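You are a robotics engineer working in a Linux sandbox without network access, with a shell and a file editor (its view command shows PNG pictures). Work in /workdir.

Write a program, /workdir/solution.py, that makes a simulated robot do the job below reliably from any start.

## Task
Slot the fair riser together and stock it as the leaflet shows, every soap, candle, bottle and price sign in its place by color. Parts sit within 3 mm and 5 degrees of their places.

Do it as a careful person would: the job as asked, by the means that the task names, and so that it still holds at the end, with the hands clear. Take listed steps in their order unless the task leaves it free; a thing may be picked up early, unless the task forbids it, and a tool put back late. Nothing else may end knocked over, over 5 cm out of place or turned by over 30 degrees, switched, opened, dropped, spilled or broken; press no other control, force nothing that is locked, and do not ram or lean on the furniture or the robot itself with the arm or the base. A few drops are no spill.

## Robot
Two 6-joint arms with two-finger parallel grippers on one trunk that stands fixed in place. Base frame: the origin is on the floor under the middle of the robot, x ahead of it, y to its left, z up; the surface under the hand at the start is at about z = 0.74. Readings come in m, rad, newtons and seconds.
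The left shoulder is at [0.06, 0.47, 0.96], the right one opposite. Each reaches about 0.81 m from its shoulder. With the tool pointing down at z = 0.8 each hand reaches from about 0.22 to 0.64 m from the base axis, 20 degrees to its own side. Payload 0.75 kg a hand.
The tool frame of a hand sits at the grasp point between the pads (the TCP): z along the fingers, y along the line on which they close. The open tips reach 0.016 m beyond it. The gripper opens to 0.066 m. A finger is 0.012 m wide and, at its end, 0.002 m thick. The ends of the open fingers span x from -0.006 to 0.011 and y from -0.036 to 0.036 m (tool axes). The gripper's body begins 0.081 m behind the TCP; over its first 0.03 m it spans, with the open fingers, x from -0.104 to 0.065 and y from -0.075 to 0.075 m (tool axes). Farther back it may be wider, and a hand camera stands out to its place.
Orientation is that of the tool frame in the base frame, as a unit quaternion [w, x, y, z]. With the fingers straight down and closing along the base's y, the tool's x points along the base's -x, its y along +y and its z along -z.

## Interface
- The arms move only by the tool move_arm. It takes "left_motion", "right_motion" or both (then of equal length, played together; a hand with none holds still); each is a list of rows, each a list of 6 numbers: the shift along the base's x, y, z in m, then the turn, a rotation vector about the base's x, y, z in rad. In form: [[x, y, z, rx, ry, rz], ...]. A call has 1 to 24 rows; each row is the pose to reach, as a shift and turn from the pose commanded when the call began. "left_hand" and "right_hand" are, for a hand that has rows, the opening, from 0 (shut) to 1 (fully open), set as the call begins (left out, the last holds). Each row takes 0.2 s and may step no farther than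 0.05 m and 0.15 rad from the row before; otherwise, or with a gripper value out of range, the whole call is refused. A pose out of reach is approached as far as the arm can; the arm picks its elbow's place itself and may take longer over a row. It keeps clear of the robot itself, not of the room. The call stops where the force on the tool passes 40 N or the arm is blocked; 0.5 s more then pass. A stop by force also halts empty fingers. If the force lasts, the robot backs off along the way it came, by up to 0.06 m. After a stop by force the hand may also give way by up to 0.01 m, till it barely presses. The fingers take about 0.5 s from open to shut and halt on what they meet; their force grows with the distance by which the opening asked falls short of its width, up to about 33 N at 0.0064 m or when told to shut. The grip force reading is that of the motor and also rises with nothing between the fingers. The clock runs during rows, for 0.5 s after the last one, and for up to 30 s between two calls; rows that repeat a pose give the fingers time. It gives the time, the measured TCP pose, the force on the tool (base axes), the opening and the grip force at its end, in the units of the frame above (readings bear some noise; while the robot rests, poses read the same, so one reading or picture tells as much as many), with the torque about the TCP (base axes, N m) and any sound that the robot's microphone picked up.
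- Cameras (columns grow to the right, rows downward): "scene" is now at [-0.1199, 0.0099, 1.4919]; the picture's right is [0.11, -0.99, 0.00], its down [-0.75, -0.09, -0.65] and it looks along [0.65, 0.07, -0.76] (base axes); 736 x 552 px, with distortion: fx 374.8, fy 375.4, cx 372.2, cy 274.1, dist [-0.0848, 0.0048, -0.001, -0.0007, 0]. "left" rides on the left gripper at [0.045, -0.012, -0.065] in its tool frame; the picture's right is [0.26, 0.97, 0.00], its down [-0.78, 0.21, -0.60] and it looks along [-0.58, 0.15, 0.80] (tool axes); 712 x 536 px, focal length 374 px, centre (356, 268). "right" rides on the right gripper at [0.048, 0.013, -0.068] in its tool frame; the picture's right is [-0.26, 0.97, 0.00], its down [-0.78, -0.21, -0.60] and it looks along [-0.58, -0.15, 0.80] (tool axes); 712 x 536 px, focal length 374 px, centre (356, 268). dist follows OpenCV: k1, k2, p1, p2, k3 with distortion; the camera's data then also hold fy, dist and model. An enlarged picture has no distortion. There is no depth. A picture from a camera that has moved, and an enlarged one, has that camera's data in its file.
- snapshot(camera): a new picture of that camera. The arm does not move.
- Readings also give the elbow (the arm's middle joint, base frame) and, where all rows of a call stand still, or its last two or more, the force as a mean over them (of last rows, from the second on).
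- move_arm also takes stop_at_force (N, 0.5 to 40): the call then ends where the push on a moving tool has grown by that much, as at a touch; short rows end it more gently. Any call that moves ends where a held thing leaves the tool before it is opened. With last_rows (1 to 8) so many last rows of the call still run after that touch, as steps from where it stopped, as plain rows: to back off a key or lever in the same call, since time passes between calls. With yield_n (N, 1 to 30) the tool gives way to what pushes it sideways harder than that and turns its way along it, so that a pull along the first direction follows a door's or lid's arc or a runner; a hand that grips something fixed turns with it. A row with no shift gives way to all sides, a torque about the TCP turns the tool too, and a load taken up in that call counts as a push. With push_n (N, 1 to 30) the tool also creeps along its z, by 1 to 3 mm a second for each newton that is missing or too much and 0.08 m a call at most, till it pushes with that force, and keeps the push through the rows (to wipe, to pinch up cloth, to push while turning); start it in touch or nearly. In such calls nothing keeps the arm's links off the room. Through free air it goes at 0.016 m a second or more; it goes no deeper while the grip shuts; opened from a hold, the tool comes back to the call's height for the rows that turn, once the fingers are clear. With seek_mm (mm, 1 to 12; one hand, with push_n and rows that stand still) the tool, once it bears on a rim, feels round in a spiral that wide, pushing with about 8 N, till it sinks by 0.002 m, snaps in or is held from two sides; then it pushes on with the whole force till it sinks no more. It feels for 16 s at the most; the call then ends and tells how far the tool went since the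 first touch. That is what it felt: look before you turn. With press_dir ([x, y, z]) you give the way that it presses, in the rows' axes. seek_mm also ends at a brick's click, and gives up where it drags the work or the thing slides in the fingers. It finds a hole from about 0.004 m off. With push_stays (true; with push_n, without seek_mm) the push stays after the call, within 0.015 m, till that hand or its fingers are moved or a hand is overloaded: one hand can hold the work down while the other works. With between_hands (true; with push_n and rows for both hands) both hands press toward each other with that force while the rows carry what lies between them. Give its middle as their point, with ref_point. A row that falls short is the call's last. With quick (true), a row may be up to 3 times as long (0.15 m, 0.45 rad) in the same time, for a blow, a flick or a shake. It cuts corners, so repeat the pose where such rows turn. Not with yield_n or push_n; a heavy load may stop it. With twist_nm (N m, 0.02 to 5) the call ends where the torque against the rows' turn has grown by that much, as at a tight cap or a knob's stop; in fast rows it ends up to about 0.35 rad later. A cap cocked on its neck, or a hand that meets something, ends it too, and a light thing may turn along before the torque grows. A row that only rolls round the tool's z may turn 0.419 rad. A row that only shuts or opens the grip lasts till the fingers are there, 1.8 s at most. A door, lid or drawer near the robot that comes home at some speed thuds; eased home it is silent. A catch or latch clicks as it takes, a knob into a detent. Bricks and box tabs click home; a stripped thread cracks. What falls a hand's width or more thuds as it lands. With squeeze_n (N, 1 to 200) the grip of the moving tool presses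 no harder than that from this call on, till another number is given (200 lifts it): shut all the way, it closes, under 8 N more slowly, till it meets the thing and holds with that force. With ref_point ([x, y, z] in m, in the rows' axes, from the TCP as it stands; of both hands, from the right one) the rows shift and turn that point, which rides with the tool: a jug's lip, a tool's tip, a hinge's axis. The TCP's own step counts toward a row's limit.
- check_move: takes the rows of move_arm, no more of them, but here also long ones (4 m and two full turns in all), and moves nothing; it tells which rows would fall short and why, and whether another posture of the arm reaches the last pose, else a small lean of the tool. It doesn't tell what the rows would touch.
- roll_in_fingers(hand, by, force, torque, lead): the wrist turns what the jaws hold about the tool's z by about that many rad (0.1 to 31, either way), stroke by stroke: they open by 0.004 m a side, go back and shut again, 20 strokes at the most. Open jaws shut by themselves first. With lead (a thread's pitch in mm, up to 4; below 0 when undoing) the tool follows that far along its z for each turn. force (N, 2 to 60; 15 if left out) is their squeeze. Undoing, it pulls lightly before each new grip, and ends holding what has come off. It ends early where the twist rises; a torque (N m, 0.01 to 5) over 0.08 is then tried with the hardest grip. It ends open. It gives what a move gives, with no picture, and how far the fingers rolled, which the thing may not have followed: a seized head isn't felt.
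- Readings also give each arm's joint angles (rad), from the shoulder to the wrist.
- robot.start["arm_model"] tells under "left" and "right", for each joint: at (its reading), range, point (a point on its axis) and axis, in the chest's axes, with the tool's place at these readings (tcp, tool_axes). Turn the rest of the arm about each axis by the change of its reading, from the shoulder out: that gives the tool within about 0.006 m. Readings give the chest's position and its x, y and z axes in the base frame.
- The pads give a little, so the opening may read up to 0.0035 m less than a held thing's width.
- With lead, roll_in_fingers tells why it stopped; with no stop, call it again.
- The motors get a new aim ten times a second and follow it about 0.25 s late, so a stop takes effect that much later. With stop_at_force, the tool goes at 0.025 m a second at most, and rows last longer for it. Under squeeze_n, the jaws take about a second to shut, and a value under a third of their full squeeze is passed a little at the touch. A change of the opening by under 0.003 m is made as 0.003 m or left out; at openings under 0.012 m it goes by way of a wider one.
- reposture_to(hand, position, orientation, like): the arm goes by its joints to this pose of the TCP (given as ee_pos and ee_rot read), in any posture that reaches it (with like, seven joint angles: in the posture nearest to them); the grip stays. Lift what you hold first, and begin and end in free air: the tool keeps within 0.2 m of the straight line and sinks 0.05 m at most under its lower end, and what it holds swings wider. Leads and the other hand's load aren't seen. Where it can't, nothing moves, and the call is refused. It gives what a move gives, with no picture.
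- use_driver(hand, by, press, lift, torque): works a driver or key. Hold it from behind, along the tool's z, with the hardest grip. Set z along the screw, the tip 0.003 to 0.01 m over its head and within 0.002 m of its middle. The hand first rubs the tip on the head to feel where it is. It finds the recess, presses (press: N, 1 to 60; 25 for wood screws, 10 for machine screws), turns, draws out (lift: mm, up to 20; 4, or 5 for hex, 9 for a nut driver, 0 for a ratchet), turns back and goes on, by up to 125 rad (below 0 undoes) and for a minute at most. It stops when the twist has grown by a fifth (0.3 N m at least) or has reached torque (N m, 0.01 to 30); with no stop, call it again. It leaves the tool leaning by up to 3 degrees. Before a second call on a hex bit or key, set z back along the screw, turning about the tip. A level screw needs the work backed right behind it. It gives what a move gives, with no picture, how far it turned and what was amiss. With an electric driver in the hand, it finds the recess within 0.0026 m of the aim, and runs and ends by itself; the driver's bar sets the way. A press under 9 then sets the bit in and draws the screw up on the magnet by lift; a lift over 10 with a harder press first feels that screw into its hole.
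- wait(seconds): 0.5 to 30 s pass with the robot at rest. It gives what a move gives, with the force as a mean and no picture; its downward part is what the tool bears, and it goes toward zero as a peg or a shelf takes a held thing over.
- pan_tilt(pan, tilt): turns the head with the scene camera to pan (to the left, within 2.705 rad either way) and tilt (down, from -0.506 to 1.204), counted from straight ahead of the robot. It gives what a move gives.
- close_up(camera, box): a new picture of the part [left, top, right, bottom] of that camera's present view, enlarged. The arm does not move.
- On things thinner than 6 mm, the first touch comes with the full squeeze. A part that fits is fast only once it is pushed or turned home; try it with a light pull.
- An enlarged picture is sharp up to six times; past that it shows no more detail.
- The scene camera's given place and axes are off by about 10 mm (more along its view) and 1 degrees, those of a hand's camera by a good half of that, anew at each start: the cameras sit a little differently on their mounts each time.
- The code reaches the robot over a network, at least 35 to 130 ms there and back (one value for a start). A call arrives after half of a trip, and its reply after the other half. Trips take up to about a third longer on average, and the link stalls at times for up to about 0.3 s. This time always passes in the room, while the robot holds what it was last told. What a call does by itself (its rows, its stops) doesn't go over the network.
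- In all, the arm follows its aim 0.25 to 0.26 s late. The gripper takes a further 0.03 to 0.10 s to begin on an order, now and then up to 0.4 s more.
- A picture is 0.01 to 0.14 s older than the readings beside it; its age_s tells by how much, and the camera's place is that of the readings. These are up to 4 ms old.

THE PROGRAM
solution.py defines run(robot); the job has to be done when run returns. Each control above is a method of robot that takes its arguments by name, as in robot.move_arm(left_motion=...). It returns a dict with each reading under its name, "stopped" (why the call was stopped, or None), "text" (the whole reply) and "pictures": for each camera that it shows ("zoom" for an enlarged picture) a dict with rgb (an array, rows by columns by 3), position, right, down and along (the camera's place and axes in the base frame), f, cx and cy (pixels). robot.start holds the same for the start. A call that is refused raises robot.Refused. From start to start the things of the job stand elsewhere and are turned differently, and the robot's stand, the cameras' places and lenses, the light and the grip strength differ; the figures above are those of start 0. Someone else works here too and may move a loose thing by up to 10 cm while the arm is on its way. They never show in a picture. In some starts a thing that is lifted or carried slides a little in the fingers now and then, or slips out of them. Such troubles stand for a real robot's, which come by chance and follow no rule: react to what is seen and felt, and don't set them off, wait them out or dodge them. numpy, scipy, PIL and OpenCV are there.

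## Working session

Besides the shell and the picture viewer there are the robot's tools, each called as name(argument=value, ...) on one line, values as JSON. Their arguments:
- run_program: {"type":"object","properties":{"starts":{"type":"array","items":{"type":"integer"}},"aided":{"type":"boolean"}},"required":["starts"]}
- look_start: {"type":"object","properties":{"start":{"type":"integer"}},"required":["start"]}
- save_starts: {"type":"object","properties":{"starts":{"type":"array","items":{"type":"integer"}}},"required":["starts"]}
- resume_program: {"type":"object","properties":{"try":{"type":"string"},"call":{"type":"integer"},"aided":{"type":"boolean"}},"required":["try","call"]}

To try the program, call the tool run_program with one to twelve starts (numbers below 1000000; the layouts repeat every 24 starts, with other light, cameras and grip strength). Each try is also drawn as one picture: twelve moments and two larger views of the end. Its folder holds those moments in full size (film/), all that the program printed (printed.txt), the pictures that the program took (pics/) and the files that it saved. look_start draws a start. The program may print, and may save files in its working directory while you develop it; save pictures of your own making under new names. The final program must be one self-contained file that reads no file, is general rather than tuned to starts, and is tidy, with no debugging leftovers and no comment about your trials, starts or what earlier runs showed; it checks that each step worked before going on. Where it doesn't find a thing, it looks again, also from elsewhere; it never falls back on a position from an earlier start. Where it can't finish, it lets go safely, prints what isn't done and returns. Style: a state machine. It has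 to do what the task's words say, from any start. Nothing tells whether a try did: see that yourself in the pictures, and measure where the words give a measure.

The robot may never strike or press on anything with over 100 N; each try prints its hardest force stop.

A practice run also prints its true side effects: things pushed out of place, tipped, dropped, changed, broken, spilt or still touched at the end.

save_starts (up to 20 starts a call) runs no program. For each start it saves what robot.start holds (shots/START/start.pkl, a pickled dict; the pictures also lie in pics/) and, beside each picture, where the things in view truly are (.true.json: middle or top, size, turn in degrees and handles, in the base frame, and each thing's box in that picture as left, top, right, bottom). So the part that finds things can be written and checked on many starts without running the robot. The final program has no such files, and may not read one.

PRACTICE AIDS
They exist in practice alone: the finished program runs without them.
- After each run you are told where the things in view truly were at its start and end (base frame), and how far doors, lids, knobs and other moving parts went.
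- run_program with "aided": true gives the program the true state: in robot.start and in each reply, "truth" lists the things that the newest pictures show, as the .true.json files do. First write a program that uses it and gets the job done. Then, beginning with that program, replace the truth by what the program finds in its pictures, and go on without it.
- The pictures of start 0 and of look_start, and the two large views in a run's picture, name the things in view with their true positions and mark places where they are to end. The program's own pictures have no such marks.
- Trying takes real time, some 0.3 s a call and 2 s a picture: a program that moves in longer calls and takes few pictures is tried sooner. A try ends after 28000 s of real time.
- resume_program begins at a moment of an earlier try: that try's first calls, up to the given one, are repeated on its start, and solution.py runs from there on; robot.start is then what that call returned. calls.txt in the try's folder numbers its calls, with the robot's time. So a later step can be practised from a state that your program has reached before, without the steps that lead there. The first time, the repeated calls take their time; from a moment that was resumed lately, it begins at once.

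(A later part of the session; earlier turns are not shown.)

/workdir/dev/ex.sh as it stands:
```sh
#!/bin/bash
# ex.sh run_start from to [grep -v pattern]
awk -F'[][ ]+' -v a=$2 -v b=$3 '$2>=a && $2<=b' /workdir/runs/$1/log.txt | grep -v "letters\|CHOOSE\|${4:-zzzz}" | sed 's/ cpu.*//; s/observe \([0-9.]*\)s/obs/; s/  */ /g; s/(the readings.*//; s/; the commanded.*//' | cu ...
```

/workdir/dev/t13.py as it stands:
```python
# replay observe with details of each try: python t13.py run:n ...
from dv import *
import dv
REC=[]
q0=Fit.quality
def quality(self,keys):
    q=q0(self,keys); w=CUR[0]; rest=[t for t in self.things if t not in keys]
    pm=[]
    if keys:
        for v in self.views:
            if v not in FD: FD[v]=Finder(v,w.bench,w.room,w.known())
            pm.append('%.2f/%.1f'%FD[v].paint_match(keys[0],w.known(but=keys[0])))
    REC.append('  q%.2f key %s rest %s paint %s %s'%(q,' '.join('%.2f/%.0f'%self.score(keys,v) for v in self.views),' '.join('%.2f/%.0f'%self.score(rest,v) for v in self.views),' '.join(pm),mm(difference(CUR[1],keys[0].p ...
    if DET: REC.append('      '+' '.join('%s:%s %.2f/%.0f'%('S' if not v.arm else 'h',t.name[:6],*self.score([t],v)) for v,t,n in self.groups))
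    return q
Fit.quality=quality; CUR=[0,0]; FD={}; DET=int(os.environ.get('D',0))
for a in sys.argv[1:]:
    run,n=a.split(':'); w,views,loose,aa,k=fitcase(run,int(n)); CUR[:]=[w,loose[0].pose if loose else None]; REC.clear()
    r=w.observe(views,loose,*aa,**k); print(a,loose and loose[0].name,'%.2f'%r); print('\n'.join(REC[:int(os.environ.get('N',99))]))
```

```bash
cd /workdir/dev; python t13.py 035_start43:202 | cut -c1-150; W=200 bash ex.sh 035_start43 196 207 | grep -v settle
```

```text
035_start43:202 candle shelf 0.00
  q0.26 key 0.23/344 0.91/361 rest 0.86/828 0.35/265 paint 0.76/0.7 0.37/0.7 (-0.5 -0.3 -8.2 |0.6 -0.1 0.2)
  q0.24 key 0.22/340 0.92/362 rest 0.87/819 0.36/265 paint 0.81/0.7 0.37/0.7 (-0.3 -0.4 -7.9 |0.5 0.3 0.2)
  q0.26 key 0.24/345 0.91/363 rest 0.86/813 0.34/263 paint 0.76/0.7 0.37/0.7 (-0.5 -0.4 -8.1 |0.5 -0.2 0.2)
  q0.25 key 0.23/344 0.91/362 rest 0.86/827 0.35/265 paint 0.76/0.7 0.37/0.7 (-0.4 -0.3 -8.4 |0.6 -0.1 0.2)
  q0.24 key 0.22/339 0.92/362 rest 0.87/798 0.36/270 paint 0.83/0.7 0.37/0.7 (-0.3 -0.3 -8.1 |0.6 0.3 0.1)
  q0.23 key 0.82/338 0.21/369 rest 0.87/784 0.39/250 paint 0.95/0.7 0.31/0.7 (-0.1 -0.3 -2.9 |-0.4 -0.0 -0.5)
  q0.22 key 0.19/348 0.92/363 rest 0.86/828 0.59/237 paint 0.85/0.7 0.37/0.7 (-0.9 -0.9 -5.8 |-0.3 -0.6 0.2)
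  q0.26 key 0.24/343 0.91/361 rest 0.86/828 0.34/267 paint 0.75/0.7 0.37/0.7 (-0.5 -0.3 -8.3 |0.6 -0.1 0.3)
  q0.25 key 0.23/349 0.92/363 rest 0.86/830 0.56/239 paint 0.79/0.7 0.37/0.7 (-1.4 -0.8 -6.2 |-0.4 -1.2 0.1)
  q0.25 key 0.23/348 0.92/363 rest 0.85/828 0.52/241 paint 0.79/0.7 0.37/0.7 (-1.6 -0.9 -6.2 |-0.4 -1.0 -0.0)
  q0.25 key 0.23/347 0.92/363 rest 0.86/827 0.52/238 paint 0.79/0.7 0.37/0.7 (-1.5 -0.8 -6.2 |-0.4 -1.2 -0.1)
  q0.26 key 0.23/348 0.92/363 rest 0.86/829 0.50/232 paint 0.79/0.7 0.37/0.7 (-1.7 -0.8 -6.3 |-0.5 -1.0 -0.2)
[ 196 319] move l 6 (-0.8 -0.1 -0.9 |0.0 -0.1 0.1) F [1.6, 0.4, 5.0] w 65.3
[ 198 322] move l 6 (-1.2 -0.3 -2.2 |-0.1 0.5 -0.0) F [-0.7, -0.3, -9.8] w 57.2
[ 198 322] ROUTE candle shelf left 
[ 198 322] BRING candle shelf left 
[ 200 330] move l 9 (0.4 2.0 -1.3 |0.4 0.3 0.2) F [-10.1, 7.9, -1.0] w 57.2
[ 202 330] obs q0.67 n6 S:0.86/1146 key 0.83/339 l:0.81/633 key 0.91/365 candle shelf(0.7 -0.4 -3.9 |0.3 0.1 0.2) left side(-0.0 0.1 -0.0 |0.1 -0.1 -0.0) right side(1.1 -0.1 1.4 |-0.0 -0.4 -0.0) left(
[ 202 330] to seat (-11.1 1.5 31.1 |1.0 0.4 0.3) misfit 11.81
[ 202 330] ALIGN candle shelf left 
[ 203 336] move l 13 (-0.1 -0.3 -1.2 |0.2 0.0 0.0) F [-2.0, 1.5, 3.0] w 57.2
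[ 204 339] move l 13 (0.4 -0.7 -0.8 |0.0 -0.1 -0.1) F [-1.5, 0.7, 1.9] w 57.2
[ 206 339] obs q0.70 n1 S:0.86/1166 key 0.83/343 l:0.82/590 key 0.90/361 candle shelf(-0.1 0.0 0.0 |-0.0 0.0 0.0)
[ 206 339] to seat (0.2 -0.7 14.2 |0.0 -0.1 -0.1) misfit 0.68
[ 207 343] move l 13 (-0.9 -0.3 1.3 |-0.2 -0.1 -0.1) F [1.1, -1.2, 2.6] w 57.2
```

```bash
cd /workdir/dev; wc -l src/*.py; ls; cat src/g_arm.py
```

```text
    95 src/a_geometry.py
    77 src/b_kinematics.py
   278 src/c_shapes.py
   226 src/d_parts.py
   225 src/e_vision.py
   249 src/f_finder.py
   268 src/g_arm.py
   250 src/h_workplace.py
   419 src/i_planning.py
   450 src/j_job.py
  2537 total
__pycache__
a1.txt
a2.txt
build.py
c1.py
c2.py
crop.py
d1.txt
d2.txt
dry.py
dryall.sh
dv.py
e1.py
e10.py
e8.py
e9.py
ed.py
ends.py
ex.sh
harness.py
ins.py
lg.py
mont.py
obs.pkl
old
old_measure.py
p1.py
p2.py
p3.py
p4.py
rep0.pkl
rep1.pkl
src
src_031
src_035
t1.py
t10.py
t11.py
t12.py
t13.py
t14.py
t15.py
t16.py
t17.py
t18.py
t19.py
t2.py
t20.py
t21.py
t22.py
t23.py
t24.py
t25.py
t26.py
t27.py
t28.py
t29.py
t3.py
t4.py
t5.py
t6.py
t7.py
t8.py
t9.py
tmp.py
vis0.py
x1.py
x2.py
x3.py
x4.py
x5.py
xl.py


# ---------------------------------------------------------------- the robot

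FULL_OPENING, SHUT = 66 * MM, 2 * MM
PINCH_POINT = np.array([3, 0, 8]) * MM
ROW_LIMITS = np.array([0.045, 0.135])
FLAW_DOUBT = np.diag(np.repeat([0.03, 0.015, 0.001, 0.01], [6, 3, 3, 3]) ** 2)
LEAST_STROKE = np.array([0.006, 0.01, 0.014, 0.014, 0.014, 0.01])


class Setback(Exception):
    """A step has not worked."""


def camera_pose(picture):
    axes = np.array([picture["right"], picture["down"], picture["along"]]).T
    return pose(picture["position"], nearest_rotation(axes))


def hand_bodies(side, tool, opening):
    return [Body("hand", HANDS[side], tool)] + [
        Body("finger", shape, tool @ pose(LEFT * sign * opening / 2)) for sign, shape in FINGERS.items()]


def hand_points(side, tools, openings):
    """The centres of the hand's spheres for many tool poses, and their radii."""
    spheres = HAND_SPHERES[side]
    local = spheres[:, :3] + np.multiply.outer(openings, np.outer(spheres[:, 4], LEFT))
    return local @ tools[:, :3, :3].swapaxes(1, 2) + tools[:, None, :3, 3], spheres[:, 3]


class Arm:
    """One arm: where its tool truly is, what it holds, and how to move it in spite of its soft joints."""

    def __init__(self, rig, side, start):
        self.rig, self.side = rig, side
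        self.flaws, self.flaw_doubt = np.zeros(15), FLAW_DOUBT.copy()
        self.aim, self.lean, self.bias = None, np.zeros(6), np.zeros(6)
        self.load = self.grip = self.width = None
        self.adrift = True
        self.read(start)
        self.mount = self.measure_mount(start["pictures"][side])

    def measure_mount(self, picture):
        """Where the camera sits on the hand, from how it sees the fingers."""
        view = View(picture, inverse(self.pose) @ camera_pose(picture))
        Fit([view], hand_bodies(self.side, np.eye(4), self.opening)[1:], [], [Unknown([view], view.eye, doubt(6, 0.6))])
        return view.pose

    def read(self, reply):
        rotation = Rotation.from_quat(np.roll(reply[self.side + "_ee_rot"], -1)).as_matrix()
        self.q = solve_joints(self.side, pose(reply[self.side + "_ee_pos"], rotation))
        self.opening = reply[self.side + "_gripper_width"]
        self.pose = self.tool_at(self.q)
        if self.load:
            self.load.move_to(self.pose @ self.grip)

    def tool_at(self, q, flaws=None):
        """The true tool pose; the flaws are offsets of the joints, of the shoulder and of the tool."""
        flaws = self.flaws if flaws is None else flaws
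        return pose(flaws[6:9]) @ forward(self.side, q + flaws[:6]) @ pose(flaws[9:12], turn(flaws[12:]))

    def joints_for(self, tool):
        bare = pose(-self.flaws[6:9]) @ tool @ inverse(pose(self.flaws[9:12], turn(self.flaws[12:])))
        return solve_joints(self.side, bare) - self.flaws[:6]

    def sensitivity(self):
        tool = self.tool_at(self.q)
        return np.array([difference(tool, self.tool_at(self.q, self.flaws + step)) for step in 1e-5 * np.eye(15)]).T / 1e-5

    def unknown(self, views, mistrust):
        """The doubt about the tool's pose, shared by its camera's views and its load."""
        effect = self.sensitivity()
        members = [self] + [view for view in views if view.arm is self] + ([self.load] if self.load else [])
        flaw_doubt = self.flaw_doubt + mistrust * FLAW_DOUBT
        return Unknown(members, self.pose[:3, 3], effect @ flaw_doubt @ effect.T + doubt(0.02, 0.005))

    def learn(self, unknown, mistrust, sure):
        """Updates the flaws from a fit that has moved the tool's pose; only a sure fit lessens the doubt."""
        self.flaw_doubt = self.flaw_doubt + mistrust * FLAW_DOUBT
        gain = self.flaw_doubt @ self.sensitivity().T @ np.linalg.inv(unknown.prior)
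        for _ in range(3):
            self.flaws = self.flaws + gain @ difference(self.tool_at(self.q), self.pose)
        self.flaw_doubt = self.flaw_doubt - sure * gain @ (unknown.prior - unknown.covariance) @ gain.T
        self.pose = self.tool_at(self.q)
        self.hold(self.load)

    def hold(self, thing):
        self.load, self.grip = thing, inverse(self.pose) @ thing.pose if thing else None

    def grip_doubt(self, shift, tilt, give=1.0):
        """The doubt about the load, which can slide and turn between the pads but hardly otherwise."""
        spread = doubt((shift, 0.5 * give, shift), (1.2 * give, tilt, 1.2 * give))
        return doubt_about(self.load, apply(self.pose, PINCH_POINT), self.pose[:3, :3], spread)

    def has_lost_load(self):
        return self.load is not None and self.opening < SHUT

    def bodies(self, q=None):
        q = self.q if q is None else q
        _, places, axes = chain(self.side, q + self.flaws[:6])
        shoulder, elbow, wrist = places[1:4] + self.flaws[6:9]
        return hand_bodies(self.side, self.tool_at(q), self.opening) + [
            Body("forearm", FOREARM_SHAPE, frame(wrist, elbow - wrist, axes[4])),
            Body("upper arm", UPPER_ARM_SHAPE, frame(shoulder, elbow - shoulder, axes[1]))]

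    def gaps(self, q, openings, bodies, load=None, enough=0.03):
        """How clear of the bodies, and of itself, the arm is in each of many postures."""
        tools = self.tool_at(q)
        points, radii = hand_points(self.side, tools, openings)
        places = chain(self.side, q + self.flaws[:6])[1] + self.flaws[6:9]
        forearm = places[:, 3:4] + (places[:, 2:3] - places[:, 3:4]) * FOREARM_SPHERES[:, :1] / FOREARM
        points, radii = np.hstack([points, forearm]), np.r_[radii, FOREARM_SPHERES[:, 1]]
        own = [Body("hand", HANDS[self.side], np.eye(4))]
        if load:
            own.append(Body("load", load.shape, self.grip))
            probes = apply(self.grip, load.shape.probes) @ tools[:, :3, :3].swapaxes(1, 2) + tools[:, None, :3, 3]
            points, radii = np.hstack([points, probes]), np.r_[radii, np.full(probes.shape[1], 2 * MM)]
        folded = (forearm[:, 1:] - tools[:, None, :3, 3]) @ tools[:, :3, :3]
        as_read = points + (forward(self.side, q) - tools)[:, None, :3, 3]
        return np.min([clearance(points, radii, bodies, enough), clearance(as_read, radii, [DECK], enough),
                       clearance(folded, FOREARM_SPHERES[1:, 1] - 15 * MM, own, enough)], 0)

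    def jump(self, q):
        """Goes to a posture through free air, after which the motors' aim is known."""
        sag, play = joint_drag(self.side, q)
        tool = forward(self.side, q - sag)
        self.rig.call("reposture_to", hand=self.side, position=tool[:3, 3].tolist(), like=np.insert(q, 2, 0).tolist(),
                      orientation=np.roll(Rotation.from_matrix(tool[:3, :3]).as_quat(), 1).tolist())
        self.aim, self.lean, self.adrift = q - sag, np.clip((q - self.q) / play, -1, 1), False
        self.bias = np.zeros(6)

    def rows_needed(self, a, b, pace):
        step = np.linalg.norm(difference(forward(self.side, a), forward(self.side, b)).reshape(2, 3), axis=1)
        return int(max(*(step / ROW_LIMITS), abs(b - a).max() / 0.15) / pace) + 1

    def send(self, aims, **options):
        """Sends the motors' aims as rows; a stop is a setback."""
        rows, last = [], self.aim
        for aim in aims:
            count = self.rows_needed(last, aim, 1)
            rows, last = rows + list(np.linspace(last, aim, count + 1)[1:]), aim
        for batch in np.array_split(rows, (len(rows) - 1) // 24 + 1):
            origin = forward(self.side, self.aim)
            options[self.side + "_motion"] = [difference(origin, tool).tolist() for tool in forward(self.side, batch)]
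            reply = self.rig.call("move_arm", **options)
            self.aim = batch[-1]
            if reply["stopped"] or "out of reach" in reply["text"]:
                self.aim, self.lean, self.adrift = self.q, np.zeros(6), True
                raise Setback(f"the {self.side} arm stopped: {reply['stopped'] or 'out of reach'}")
            if self.load and abs(self.opening - self.width) > 2 * MM:
                raise Setback(f"the {self.load.name} has slipped: the fingers are {self.opening / MM:.0f} mm apart")

    def follow(self, path, pace=0.9, rest=1, learning=0.5):
        """Moves through postures, aiming beyond them by the joints' sag and friction and by a learnt bias."""
        aims, q = [], self.q
        travel = np.minimum(abs(np.diff([q, *path], axis=0)).sum(0), 0.6)
        self.flaw_doubt[range(6), range(6)] += (0.003 * travel) ** 2 + 0.0002 ** 2
        for goal in path:
            for step in np.linspace(q, goal, self.rows_needed(q, goal, pace) + 1)[1:]:
                sag, play = joint_drag(self.side, step)
                self.lean, q = np.clip(self.lean + (step - q) / 0.001, -1, 1), step
                aims.append(q - sag + play * self.lean + self.bias)
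        self.send(aims + aims[-1:] * rest)
        self.bias = np.clip(self.bias + learning * (abs(self.lean) == 1) * (q - self.q), -0.03, 0.03)

    def line_to(self, tool, step=15 * MM):
        """The postures along a straight line, which may use the joints' reserve; None if they are beyond it."""
        count = int(1.6 * np.linalg.norm(difference(self.pose, tool) * np.repeat([1, 0.1], 3)) / step) + 3
        path = self.joints_for(np.array([between(self.pose, tool, share) for share in eased(count)]))
        low, high = np.minimum(JOINT_LOW - JOINT_RESERVE, self.q - 0.01), np.maximum(JOINT_HIGH + JOINT_RESERVE, self.q + 0.01)
        return path if ((low < path) & (path < high)).all() else None

    def glide(self, tool, step=15 * MM, rest=1, learning=0.5):
        """Moves the tool along a straight line."""
        path = self.line_to(tool, step)
        if path is None:
            raise Setback(f"the {self.side} arm can't reach")
        self.follow(path, rest=rest, learning=learning)

    def retreat(self, shift):
        """Shifts the tool as far that way as the arm reaches."""
        for share in (1, 0.7, 0.4):
            path = self.line_to(shifted(self.pose, shift * share))
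            if path is not None:
                return self.follow(path, rest=0, learning=0)

    def draw_back(self, distance):
        self.retreat(-distance * self.pose[:3, 2])

    def settle(self, tool, learning):
        """Rises and comes down to the pose ever more slowly, every joint sliding one way, which is repeatable."""
        q = self.joints_for(tool)
        stroke = q - self.joints_for(shifted(tool, UP * 14 * MM))
        stroke = np.sign(stroke + 0.002) * np.maximum(abs(stroke), LEAST_STROKE)
        self.follow(q - np.outer(np.r_[1, np.linspace(1, 0, 12) ** 2], stroke), 0.5, 1, learning)

    def nudge(self, shift):
        """Shifts the aim slowly and leaves the joints leaning on their friction as they are."""
        count = int(np.linalg.norm(shift) / (1.5 * MM)) + 2
        self.send(self.aim + np.outer(np.r_[eased(count), 1], self.joints_for(shifted(self.pose, shift)) - self.q))

    def move_by_feel(self, rows, **options):
        """Leaves it to the robot's sense of force where the rows end."""
        before = self.q
        reply = self.rig.call("move_arm", **options, **{self.side + "_motion": rows})
        self.aim, self.lean, self.adrift = self.q if reply["stopped"] else self.aim + self.q - before, np.zeros(6), True

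    def feel_round(self):
        self.move_by_feel([[0] * 6] * 3, push_n=6, seek_mm=3, press_dir=[0, 0, -1])

    def touch_down(self):
        self.move_by_feel([[0, 0, -depth, 0, 0, 0] for depth in np.linspace(0.01, self.pose[2, 3] - TRAY_TOP, 24).tolist()],
                          stop_at_force=8)

    def set_opening(self, opening):
        share = float(np.clip(opening / FULL_OPENING, 0, 1))
        self.send([self.aim] * 3, **{self.side + "_hand": share})


class Rig:
    """The robot: two arms and the cameras."""

    def __init__(self, robot):
        self.robot = robot
        self.lenses = robot.start["pictures"]
        self.head = camera_pose(self.lenses["scene"])
        self.arms = [Arm(self, side, robot.start) for side in MIRROR]

    def call(self, name, **arguments):
        try:
            reply = getattr(self.robot, name)(**arguments)
        except self.robot.Refused as refusal:
            raise Setback(f"{name} was refused: {refusal}") from refusal
        if "left_ee_pos" in reply:
            for arm in self.arms:
                arm.read(reply)
        return reply

    def other(self, arm):
        return self.arms[arm is self.arms[0]]

    def bodies(self):
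        return [DECK] + [body for arm in self.arms for body in arm.bodies()]

    def turn_head(self, pan, tilt):
        self.call("pan_tilt", pan=pan, tilt=tilt)
        self.head = camera_pose(self.call("snapshot", camera="scene")["pictures"]["scene"])

    def view(self, points=None, arm=None):
        """A picture from the head or from an arm's camera, enlarged as far as it still holds the points."""
        name, eye = (arm.side, arm.pose @ arm.mount) if arm else ("scene", self.head)
        lens = self.lenses[name]
        size = np.array(lens["rgb"].shape[1::-1])
        pixels = np.array([(0, 0), size])
        if points is not None:
            seen = apply(inverse(eye), points)
            flat = seen[:, :2] / seen[:, 2:].clip(0.02)
            flat *= 1 + lens.get("dist", [0])[0] * (flat ** 2).sum(1, keepdims=True).clip(0, 1.5)
            pixels = (flat * lens["f"] + (lens["cx"], lens["cy"])).clip(0, size)
        half = size / 2 * max(*(np.ptp(pixels, axis=0) / size), 1 / 6)
        middle = ((pixels.min(0) + pixels.max(0)) / 2).clip(half, size - half)
        picture = self.call("close_up", camera=name, box=np.r_[middle - half, middle + half].tolist())["pictures"]["zoom"]
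        if not arm:
            return View(picture, self.head, self.bodies())
        screens = arm.bodies()[1:3] + self.other(arm).bodies() + [DECK]
        return View(picture, arm.pose @ arm.mount, screens, arm)
```

```bash
cd /workdir/dev; cat src/h_workplace.py
```

```text
# ---------------------------------------------------------------- what stands where

PARKED = {"left": frame([0.36, 0.40, 1.17], [0.35, -0.1, -1], LEFT),
          "right": frame([0.33, -0.27, 1.2], [0.35, 0.2, -1], LEFT)}
PANORAMA_FOCAL = 900
TURNING_ROOM = bare_shape((-260, 170, -165, 250, -9, 40))
SURE_MARK, FAIR_MARK, LEAST_MARK = 0.3, 0.12, 0.06
GOOD_FIT, FAIR_FIT = 0.64, 0.5
# Tries at a fit: a factor for how far off the thing may be, and a share of the first doubt about the arms.
NEAR_TRIES = ((1, 0), (1, 0), (1, 0.01), (1, 0.01), (1, 0.1), (1, 0.1), (1, 0.5), (1, 0.5))
WIDE_TRIES = NEAR_TRIES[:2] + ((2.5, 0), (2.5, 0), (5, 0), (5, 0)) + NEAR_TRIES[2:]
Outcome = namedtuple("Outcome", "rank quality found mistrust of_arms of_things poses", defaults=(0, 0, 0, 0, (), (), None))


class Thing(Body):
    """A part of the kit, due at a step of the leaflet, which belongs at `seat` in the frame of `support`.

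    It may wait in one of `slots`. It enters `depth` millimetres and is let go `drop` millimetres short of that.
    """

    def __init__(self, step, name, shape, support=None, seat=None, depth=0, slots=(), drop=0):
        super().__init__(name, shape)
        self.step, self.support, self.seat, self.slots = step, support, seat, slots
        self.depth, self.drop = depth * MM, drop * MM
        self.mark, self.last_pose = 0, None
        self.seated = False

    def lose(self):
        if self.pose is not None:
            self.last_pose = self.pose
        self.pose, self.mark, self.seated = None, 0, False


def kit():
    """The parts in the order of the leaflet's steps."""
    base = Thing(1, "base", base_shape())
    side = side_shape()
    things = [base] + [Thing(2, f"{name} side", side, base, place(0, y, 3), 11, RACK_SLOTS)
                       for name, y in (("left", 136), ("right", -136))]
    shelves = {goods: Thing(3 + tier / 10, f"{goods} shelf", shelf_shape(goods), base, place(x, 0, z + 3, -90), 12)
               for tier, (goods, (x, z)) in enumerate(STEPS.items())}
    things += shelves.values()
    things.append(Thing(4, "header", board_shape("slate", 56, 20), base, place(111, 0, 186, 90), 42, RACK_SLOTS))
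    things.append(Thing(4, "rail", board_shape("coral", 26, 12.5), base, place(-111, 0, 14, 90), 25, RACK_SLOTS, drop=7))
    for step, goods, shape in ((5, "bottle", bottle_shape), (5, "candle", candle_shape), (6, "soap", soap_shape)):
        things += [Thing(step, f"{colour} {goods}", shape(colour), shelves[goods], place(x, 0, POCKET_FLOOR), 5)
                   for colour, x in zip(COLOURS[goods], POCKETS_X)]
    return things + [Thing(7, f"{colour} sign", sign_shape(colour), shelves[goods], place(SIGN_X, 0, SIGN_FLOOR),
                           12 - SIGN_FLOOR, HOLDER_SLOTS) for goods, colour in SIGN_COLOURS.items()]


class Workplace:
    """The bench and the things on it, as the cameras have shown them."""

    def __init__(self, rig):
        self.rig = rig
        self.bench = Body("bench", bench_shape(), pose([0.5, 0.14, TRAY_TOP]))
        self.room = Body("room", room_shape(), self.bench.pose)
        self.things = kit()
        self.base, self.sides, self.signs = self.things[0], self.things[1:3], self.things[-3:]

    def known(self, but=None):
        return [thing for thing in self.things if thing.pose is not None and thing is not but]

    def neighbours(self, bodies, within):
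        """The loose things that could stand elsewhere and are so near to the bodies, the nearest first."""
        gaps = {thing: clearance(apply(thing.pose, thing.shape.probes)[None], 0, bodies, 0.1)[0] for thing in self.known()
                if thing.shape.stands_alone and not thing.seated and thing.name != bodies[0].name}
        return sorted((thing for thing in gaps if gaps[thing] < within), key=gaps.get)

    def room_for(self, thing, rise):
        """The room that the thing needs: where it lies, raised by so much, and for the base the room to turn it."""
        turning = [Body(thing.name, TURNING_ROOM, self.bench.pose)] * (thing is self.base)
        return [Body(thing.name, thing.shape, shifted(thing.pose, UP * rise))] + turning

    def hindrances(self, thing):
        """The loose things that lie on the thing or in its way."""
        return self.neighbours(self.room_for(thing, 6 * MM), -3 * MM)

    def riser(self):
        return [self.base] + [thing for thing in self.things[1:] if thing.seated]

    def obstacles(self, arm, but=None):
        return self.known(but) + [self.bench, self.room] + self.rig.other(arm).bodies()

    def seat_of(self, thing):
        """Where the thing belongs; what spans the two sides is set by them."""
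        seat = thing.support.pose @ thing.seat
        if self.bearers(thing) is self.sides:
            left, right = (apply(side.pose, thing.seat[:3, 3] - UP * side.seat[2, 3]) for side in self.sides)
            seat = pose((left + right) / 2, align(self.base.pose[:3, 1], unit(left - right)) @ seat[:3, :3])
        return seat

    def is_home(self, thing, shift=2.5 * MM, angle=4 * DEG):
        if thing.pose is not None and thing is self.base:
            return len(self.riser()) > 1 or (np.array(apart(thing.shape, thing.pose, self.bench.pose)) < (25 * MM, 4 * DEG)).all()
        if thing.pose is None or not self.is_ready_for(thing):
            return False
        return (np.array(apart(thing.shape, thing.pose, self.seat_of(thing))) < (shift, angle)).all()

    def bearers(self, thing):
        """The parts that hold the thing when it is home."""
        return self.sides if thing.support is self.base and thing not in self.sides else [thing.support]

    def is_ready_for(self, thing):
        return all(bearer.seated for bearer in self.bearers(thing))

    def panorama(self):
        """The whole table, stitched from three enlarged pictures."""
        tiles = [self.rig.view(corners(0.2, 0.78, y - 0.2, y + 0.2, 0.74, 0.8)) for y in (0.58, 0.15, -0.28)]
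        bounds = np.vstack([(np.array([(0, 0), tile.size]) - tile.centre) / tile.focal for tile in tiles])
        centre, size = -bounds.min(0) * PANORAMA_FOCAL, (np.ptp(bounds, axis=0) * PANORAMA_FOCAL).astype(int)
        rgb = np.zeros((*size[::-1], 3), np.uint8)
        for tile in tiles:
            scale = PANORAMA_FOCAL / tile.focal
            cv2.warpAffine(tile.rgb, np.c_[scale * np.eye(2), centre - scale * tile.centre], size, rgb,
                           borderMode=cv2.BORDER_TRANSPARENT)
        picture = {"rgb": rgb, "f": PANORAMA_FOCAL, "cx": centre[0] + 0.5, "cy": centre[1] + 0.5}
        return View(picture, self.rig.head, self.rig.bodies())

    def find_bench(self, view):
        """Finds the tray with its rack, and from it the head camera's true pose."""
        finder, shape, given = Finder(view, self.bench, self.room, []), self.bench.shape, view.pose
        finder.prepare(shape, finder.covered(view.screens))
        turns = about(2, finder.random.uniform(-0.07, 0.07, 20000))
        centres = finder.random.uniform((0.3, -0.2, TRAY_TOP), (0.7, 0.45, TRAY_TOP), (20000, 3)) + turns @ shape.centre
        guesses = finder.breed(shape, lambda places: np.full(len(places), TRAY_TOP + shape.box[:, 2].min()), turns, centres)
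        both, results = [self.bench, self.room], []

        def fit_from(guess):
            self.bench.pose, self.room.pose, view.pose = guess, guess, given
            for shift in (12, 5):
                unknowns = [Unknown(bodies, guess[:3, 3], doubt((shift, shift, 0), (0, 0, shift * share)))
                            for bodies, share in ((both, 0.25), ([self.room], 0.06))]
                fit = Fit([view], both, both, unknowns + [Unknown([view], view.eye, doubt(10, 0.9))], len(results))
            results.append((fit.score()[0], self.bench.pose, self.room.pose, view.pose))
            results.sort(key=lambda result: -result[0])

        for guess in guesses[:3] * 2:
            fit_from(guess)
        for offset in ((0, 20), (0, -20), (15, 0), (-15, 0), (0, 40), (0, -40), (0, 10), (0, -10)):
            fit_from(results[0][1] @ place(*offset))
        score, self.bench.pose, self.room.pose, view.pose = results[0]
        if score < 0.42:
            raise Setback("the tray is not in view")
        self.rig.head = view.pose

    def seek(self, view, things, enough=SURE_MARK):
        """Checks the things as far as the view shows them, and searches it for those whose mark is not enough."""
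        finder = Finder(view, self.bench, self.room, self.known())
        things = sorted(things, key=lambda t: (not t.shape.bears_things, -t.shape.radius.round(1), np.ptp(t.shape.box[:, 2])))
        guesses = {thing: [] if thing.pose is None else [thing.pose] for thing in things}
        for thing in things:
            others = self.known(but=thing)
            if thing.pose is not None and finder.paint_match(thing, others)[1] > 0.4:
                mark, found = finder.best_of(thing, [thing.pose], others)
                if mark < min(FAIR_MARK, thing.mark / 2) or apart(thing.shape, thing.pose, found.pose)[0] > 6 * MM:
                    thing.lose()
        for thing in things:
            if thing.mark >= enough or thing.seated:
                continue
            others = self.known(but=thing)
            slots = [self.bench.pose @ slot for slot in thing.slots]
            guesses[thing] += [slot @ half_turn for slot in slots for half_turn in HALF_TURNS
                               if all(np.linalg.norm(slot[:3, 3] - other.pose[:3, 3]) > 15 * MM for other in others)]
            mark, found = finder.best_of(thing, guesses[thing], others)
            if mark < (FAIR_MARK if thing.slots and thing.last_pose is None else enough):
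                mark, found = max((mark, found), finder.search(thing, others), key=lambda result: result[0])
            if mark > max(thing.mark, LEAST_MARK):
                thing.pose, thing.doubt, thing.mark = found.pose, found.doubt + doubt((2.5, 2.5, 0.5), (0.3, 0.3, 1)), mark
                if thing is self.base and self.read_lettering(view):
                    thing.pose = (finder.best_of(thing, [thing.pose], others)[1] or thing).pose
                if thing in self.signs and not finder.is_slotted(thing, thing.pose):
                    last = thing.pose if thing.last_pose is None else thing.last_pose
                    thing.pose = max(thing.pose @ SIGN_ROLLS, key=lambda rolled: rolled[:3, 2] @ last[:3, 2])
                    self.read_price(view, thing)

    def read_price(self, view, sign):
        """Rolls what is known of the nearly square sign if its price shows that another edge is the top."""
        outward = sign.pose[:3, 1] * np.sign((view.eye - sign.centre) @ sign.pose[:3, 1])
        votes = np.zeros(len(SIGN_ROLLS))
        for i, roll in enumerate(SIGN_ROLLS):
            points = apply(sign.pose @ roll, SIGN_FACE) + 2.5 * MM * outward
            shown = view.shows(points + MM * outward, self.known(but=sign))
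            if shown.mean() > 0.6 and outward @ unit(view.eye - sign.centre) > 0.3:
                tones = sample(view.smooth, view.project(points[shown])[0][None]).mean(2).ravel() + 1
                ink = ((tones / np.median(tones) - 1) * (1 if sign.name == "blue sign" else -1)).clip(0)
                spread = np.cov(ink, PRICE_FIELD[shown]) + np.diag([0.0004, 0.01])
                votes[i] = spread[0, 1] / np.sqrt(spread[0, 0] * spread[1, 1])
        if votes.max() > max(0.35, 1.4 * votes[0]):
            sign.pose, sign.seated = sign.pose @ SIGN_ROLLS[votes.argmax()], False
        return votes

    def read_lettering(self, view):
        """Turns what is known of the base round if the word on its front shows at the other edge."""
        vote = 0
        for sign, half_turn in zip((1, -1), HALF_TURNS):
            points = apply(self.base.pose @ half_turn, LETTERING)
            shown = view.shows(points + MM * UP, self.known(but=self.base))
            if shown.mean() > 0.6:
                dark, light = np.percentile(sample(view.smooth, view.project(points[shown])[0][None]).mean(2), (4, 96))
                vote += sign * (1 - dark / light - 0.25)
        if vote < -0.08:
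            self.base.pose = self.base.pose @ HALF_TURNS[1]
        return vote < -0.08

    def observe(self, views, loose=(), tries=WIDE_TRIES, guesses=()):
        """Fits the arms, the riser and the loose things to the views; returns 0 if the fit is poor.

        The first loose thing is the one that matters: it is tried farther and farther off, and at the guesses,
        its paint tells which try is best, and the share of its edges that were found is returned.
        """
        loose, key = list(loose), list(loose)[:1]
        arms = [arm for arm in self.rig.arms if arm.load in loose or any(view.arm is arm for view in views)]
        marks = [thing for thing in self.known() if thing in loose or thing.mark > SURE_MARK and thing.shape.radius > 0.1
                 and all(thing is not arm.load for arm in self.rig.arms)]
        leeways = {thing: thing.doubt for thing in loose} | {arm.load: arm.grip_doubt(1.5, 2, 0.2) for arm in self.rig.arms if arm.load}
        finders = [(Finder(view, self.bench, self.room, self.known()), thing) for view in views for thing in key]
        before, best = {member: member.pose for member in self.known() + self.rig.arms + views}, Outcome()
        for count, (guess, (scale, mistrust)) in enumerate([(None, each) for each in tries] + [(each, (3, 0)) for each in guesses]):
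            if guess is not None:
                loose[0].pose = guess
            of_arms = [arm.unknown(views, mistrust) for arm in arms]
            of_things = [Unknown(self.riser(), self.base.centre, self.base.doubt)] if self.base in marks else []
            of_things += [Unknown([thing], thing.centre, thing.doubt + (scale ** 2 - 1) * leeways.get(thing, 0))
                          for thing in marks if thing is not self.base and (thing in loose or not thing.seated)]
            unknowns = of_arms + of_things + [Unknown([view], view.eye, doubt(1, 0.1)) for view in views if not view.arm]
            fit = Fit(views, marks + [self.bench], self.known() + [self.bench], unknowns, count)
            quality = fit.quality(key) - 0.003 * count
            paint = sum(finder.painted(thing, self.known(but=thing)) for finder, thing in finders) / len(views)
            rank = quality + 0.7 * paint - 0.012 * scale
            if quality > (GOOD_FIT if mistrust else FAIR_FIT) and rank > best.rank:
                best = Outcome(rank, quality, fit.score(key or None)[0], mistrust, of_arms, of_things,
                               {member: member.pose for member in before})
            put_back(before)
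            if best.quality > GOOD_FIT:
                break
        put_back(best.poses or before)
        for arm, unknown in zip(arms, best.of_arms):
            arm.learn(unknown, best.mistrust, best.quality > (GOOD_FIT + FAIR_FIT) / 2)
        for unknown in best.of_things:
            unknown.members[0].doubt = unknown.covariance + doubt((0.2, 0.2, 0.05), (0.02, 0.02, 0.05))
        return best.found


def put_back(poses):
    for member, old_pose in poses.items():
        member.pose = old_pose
```

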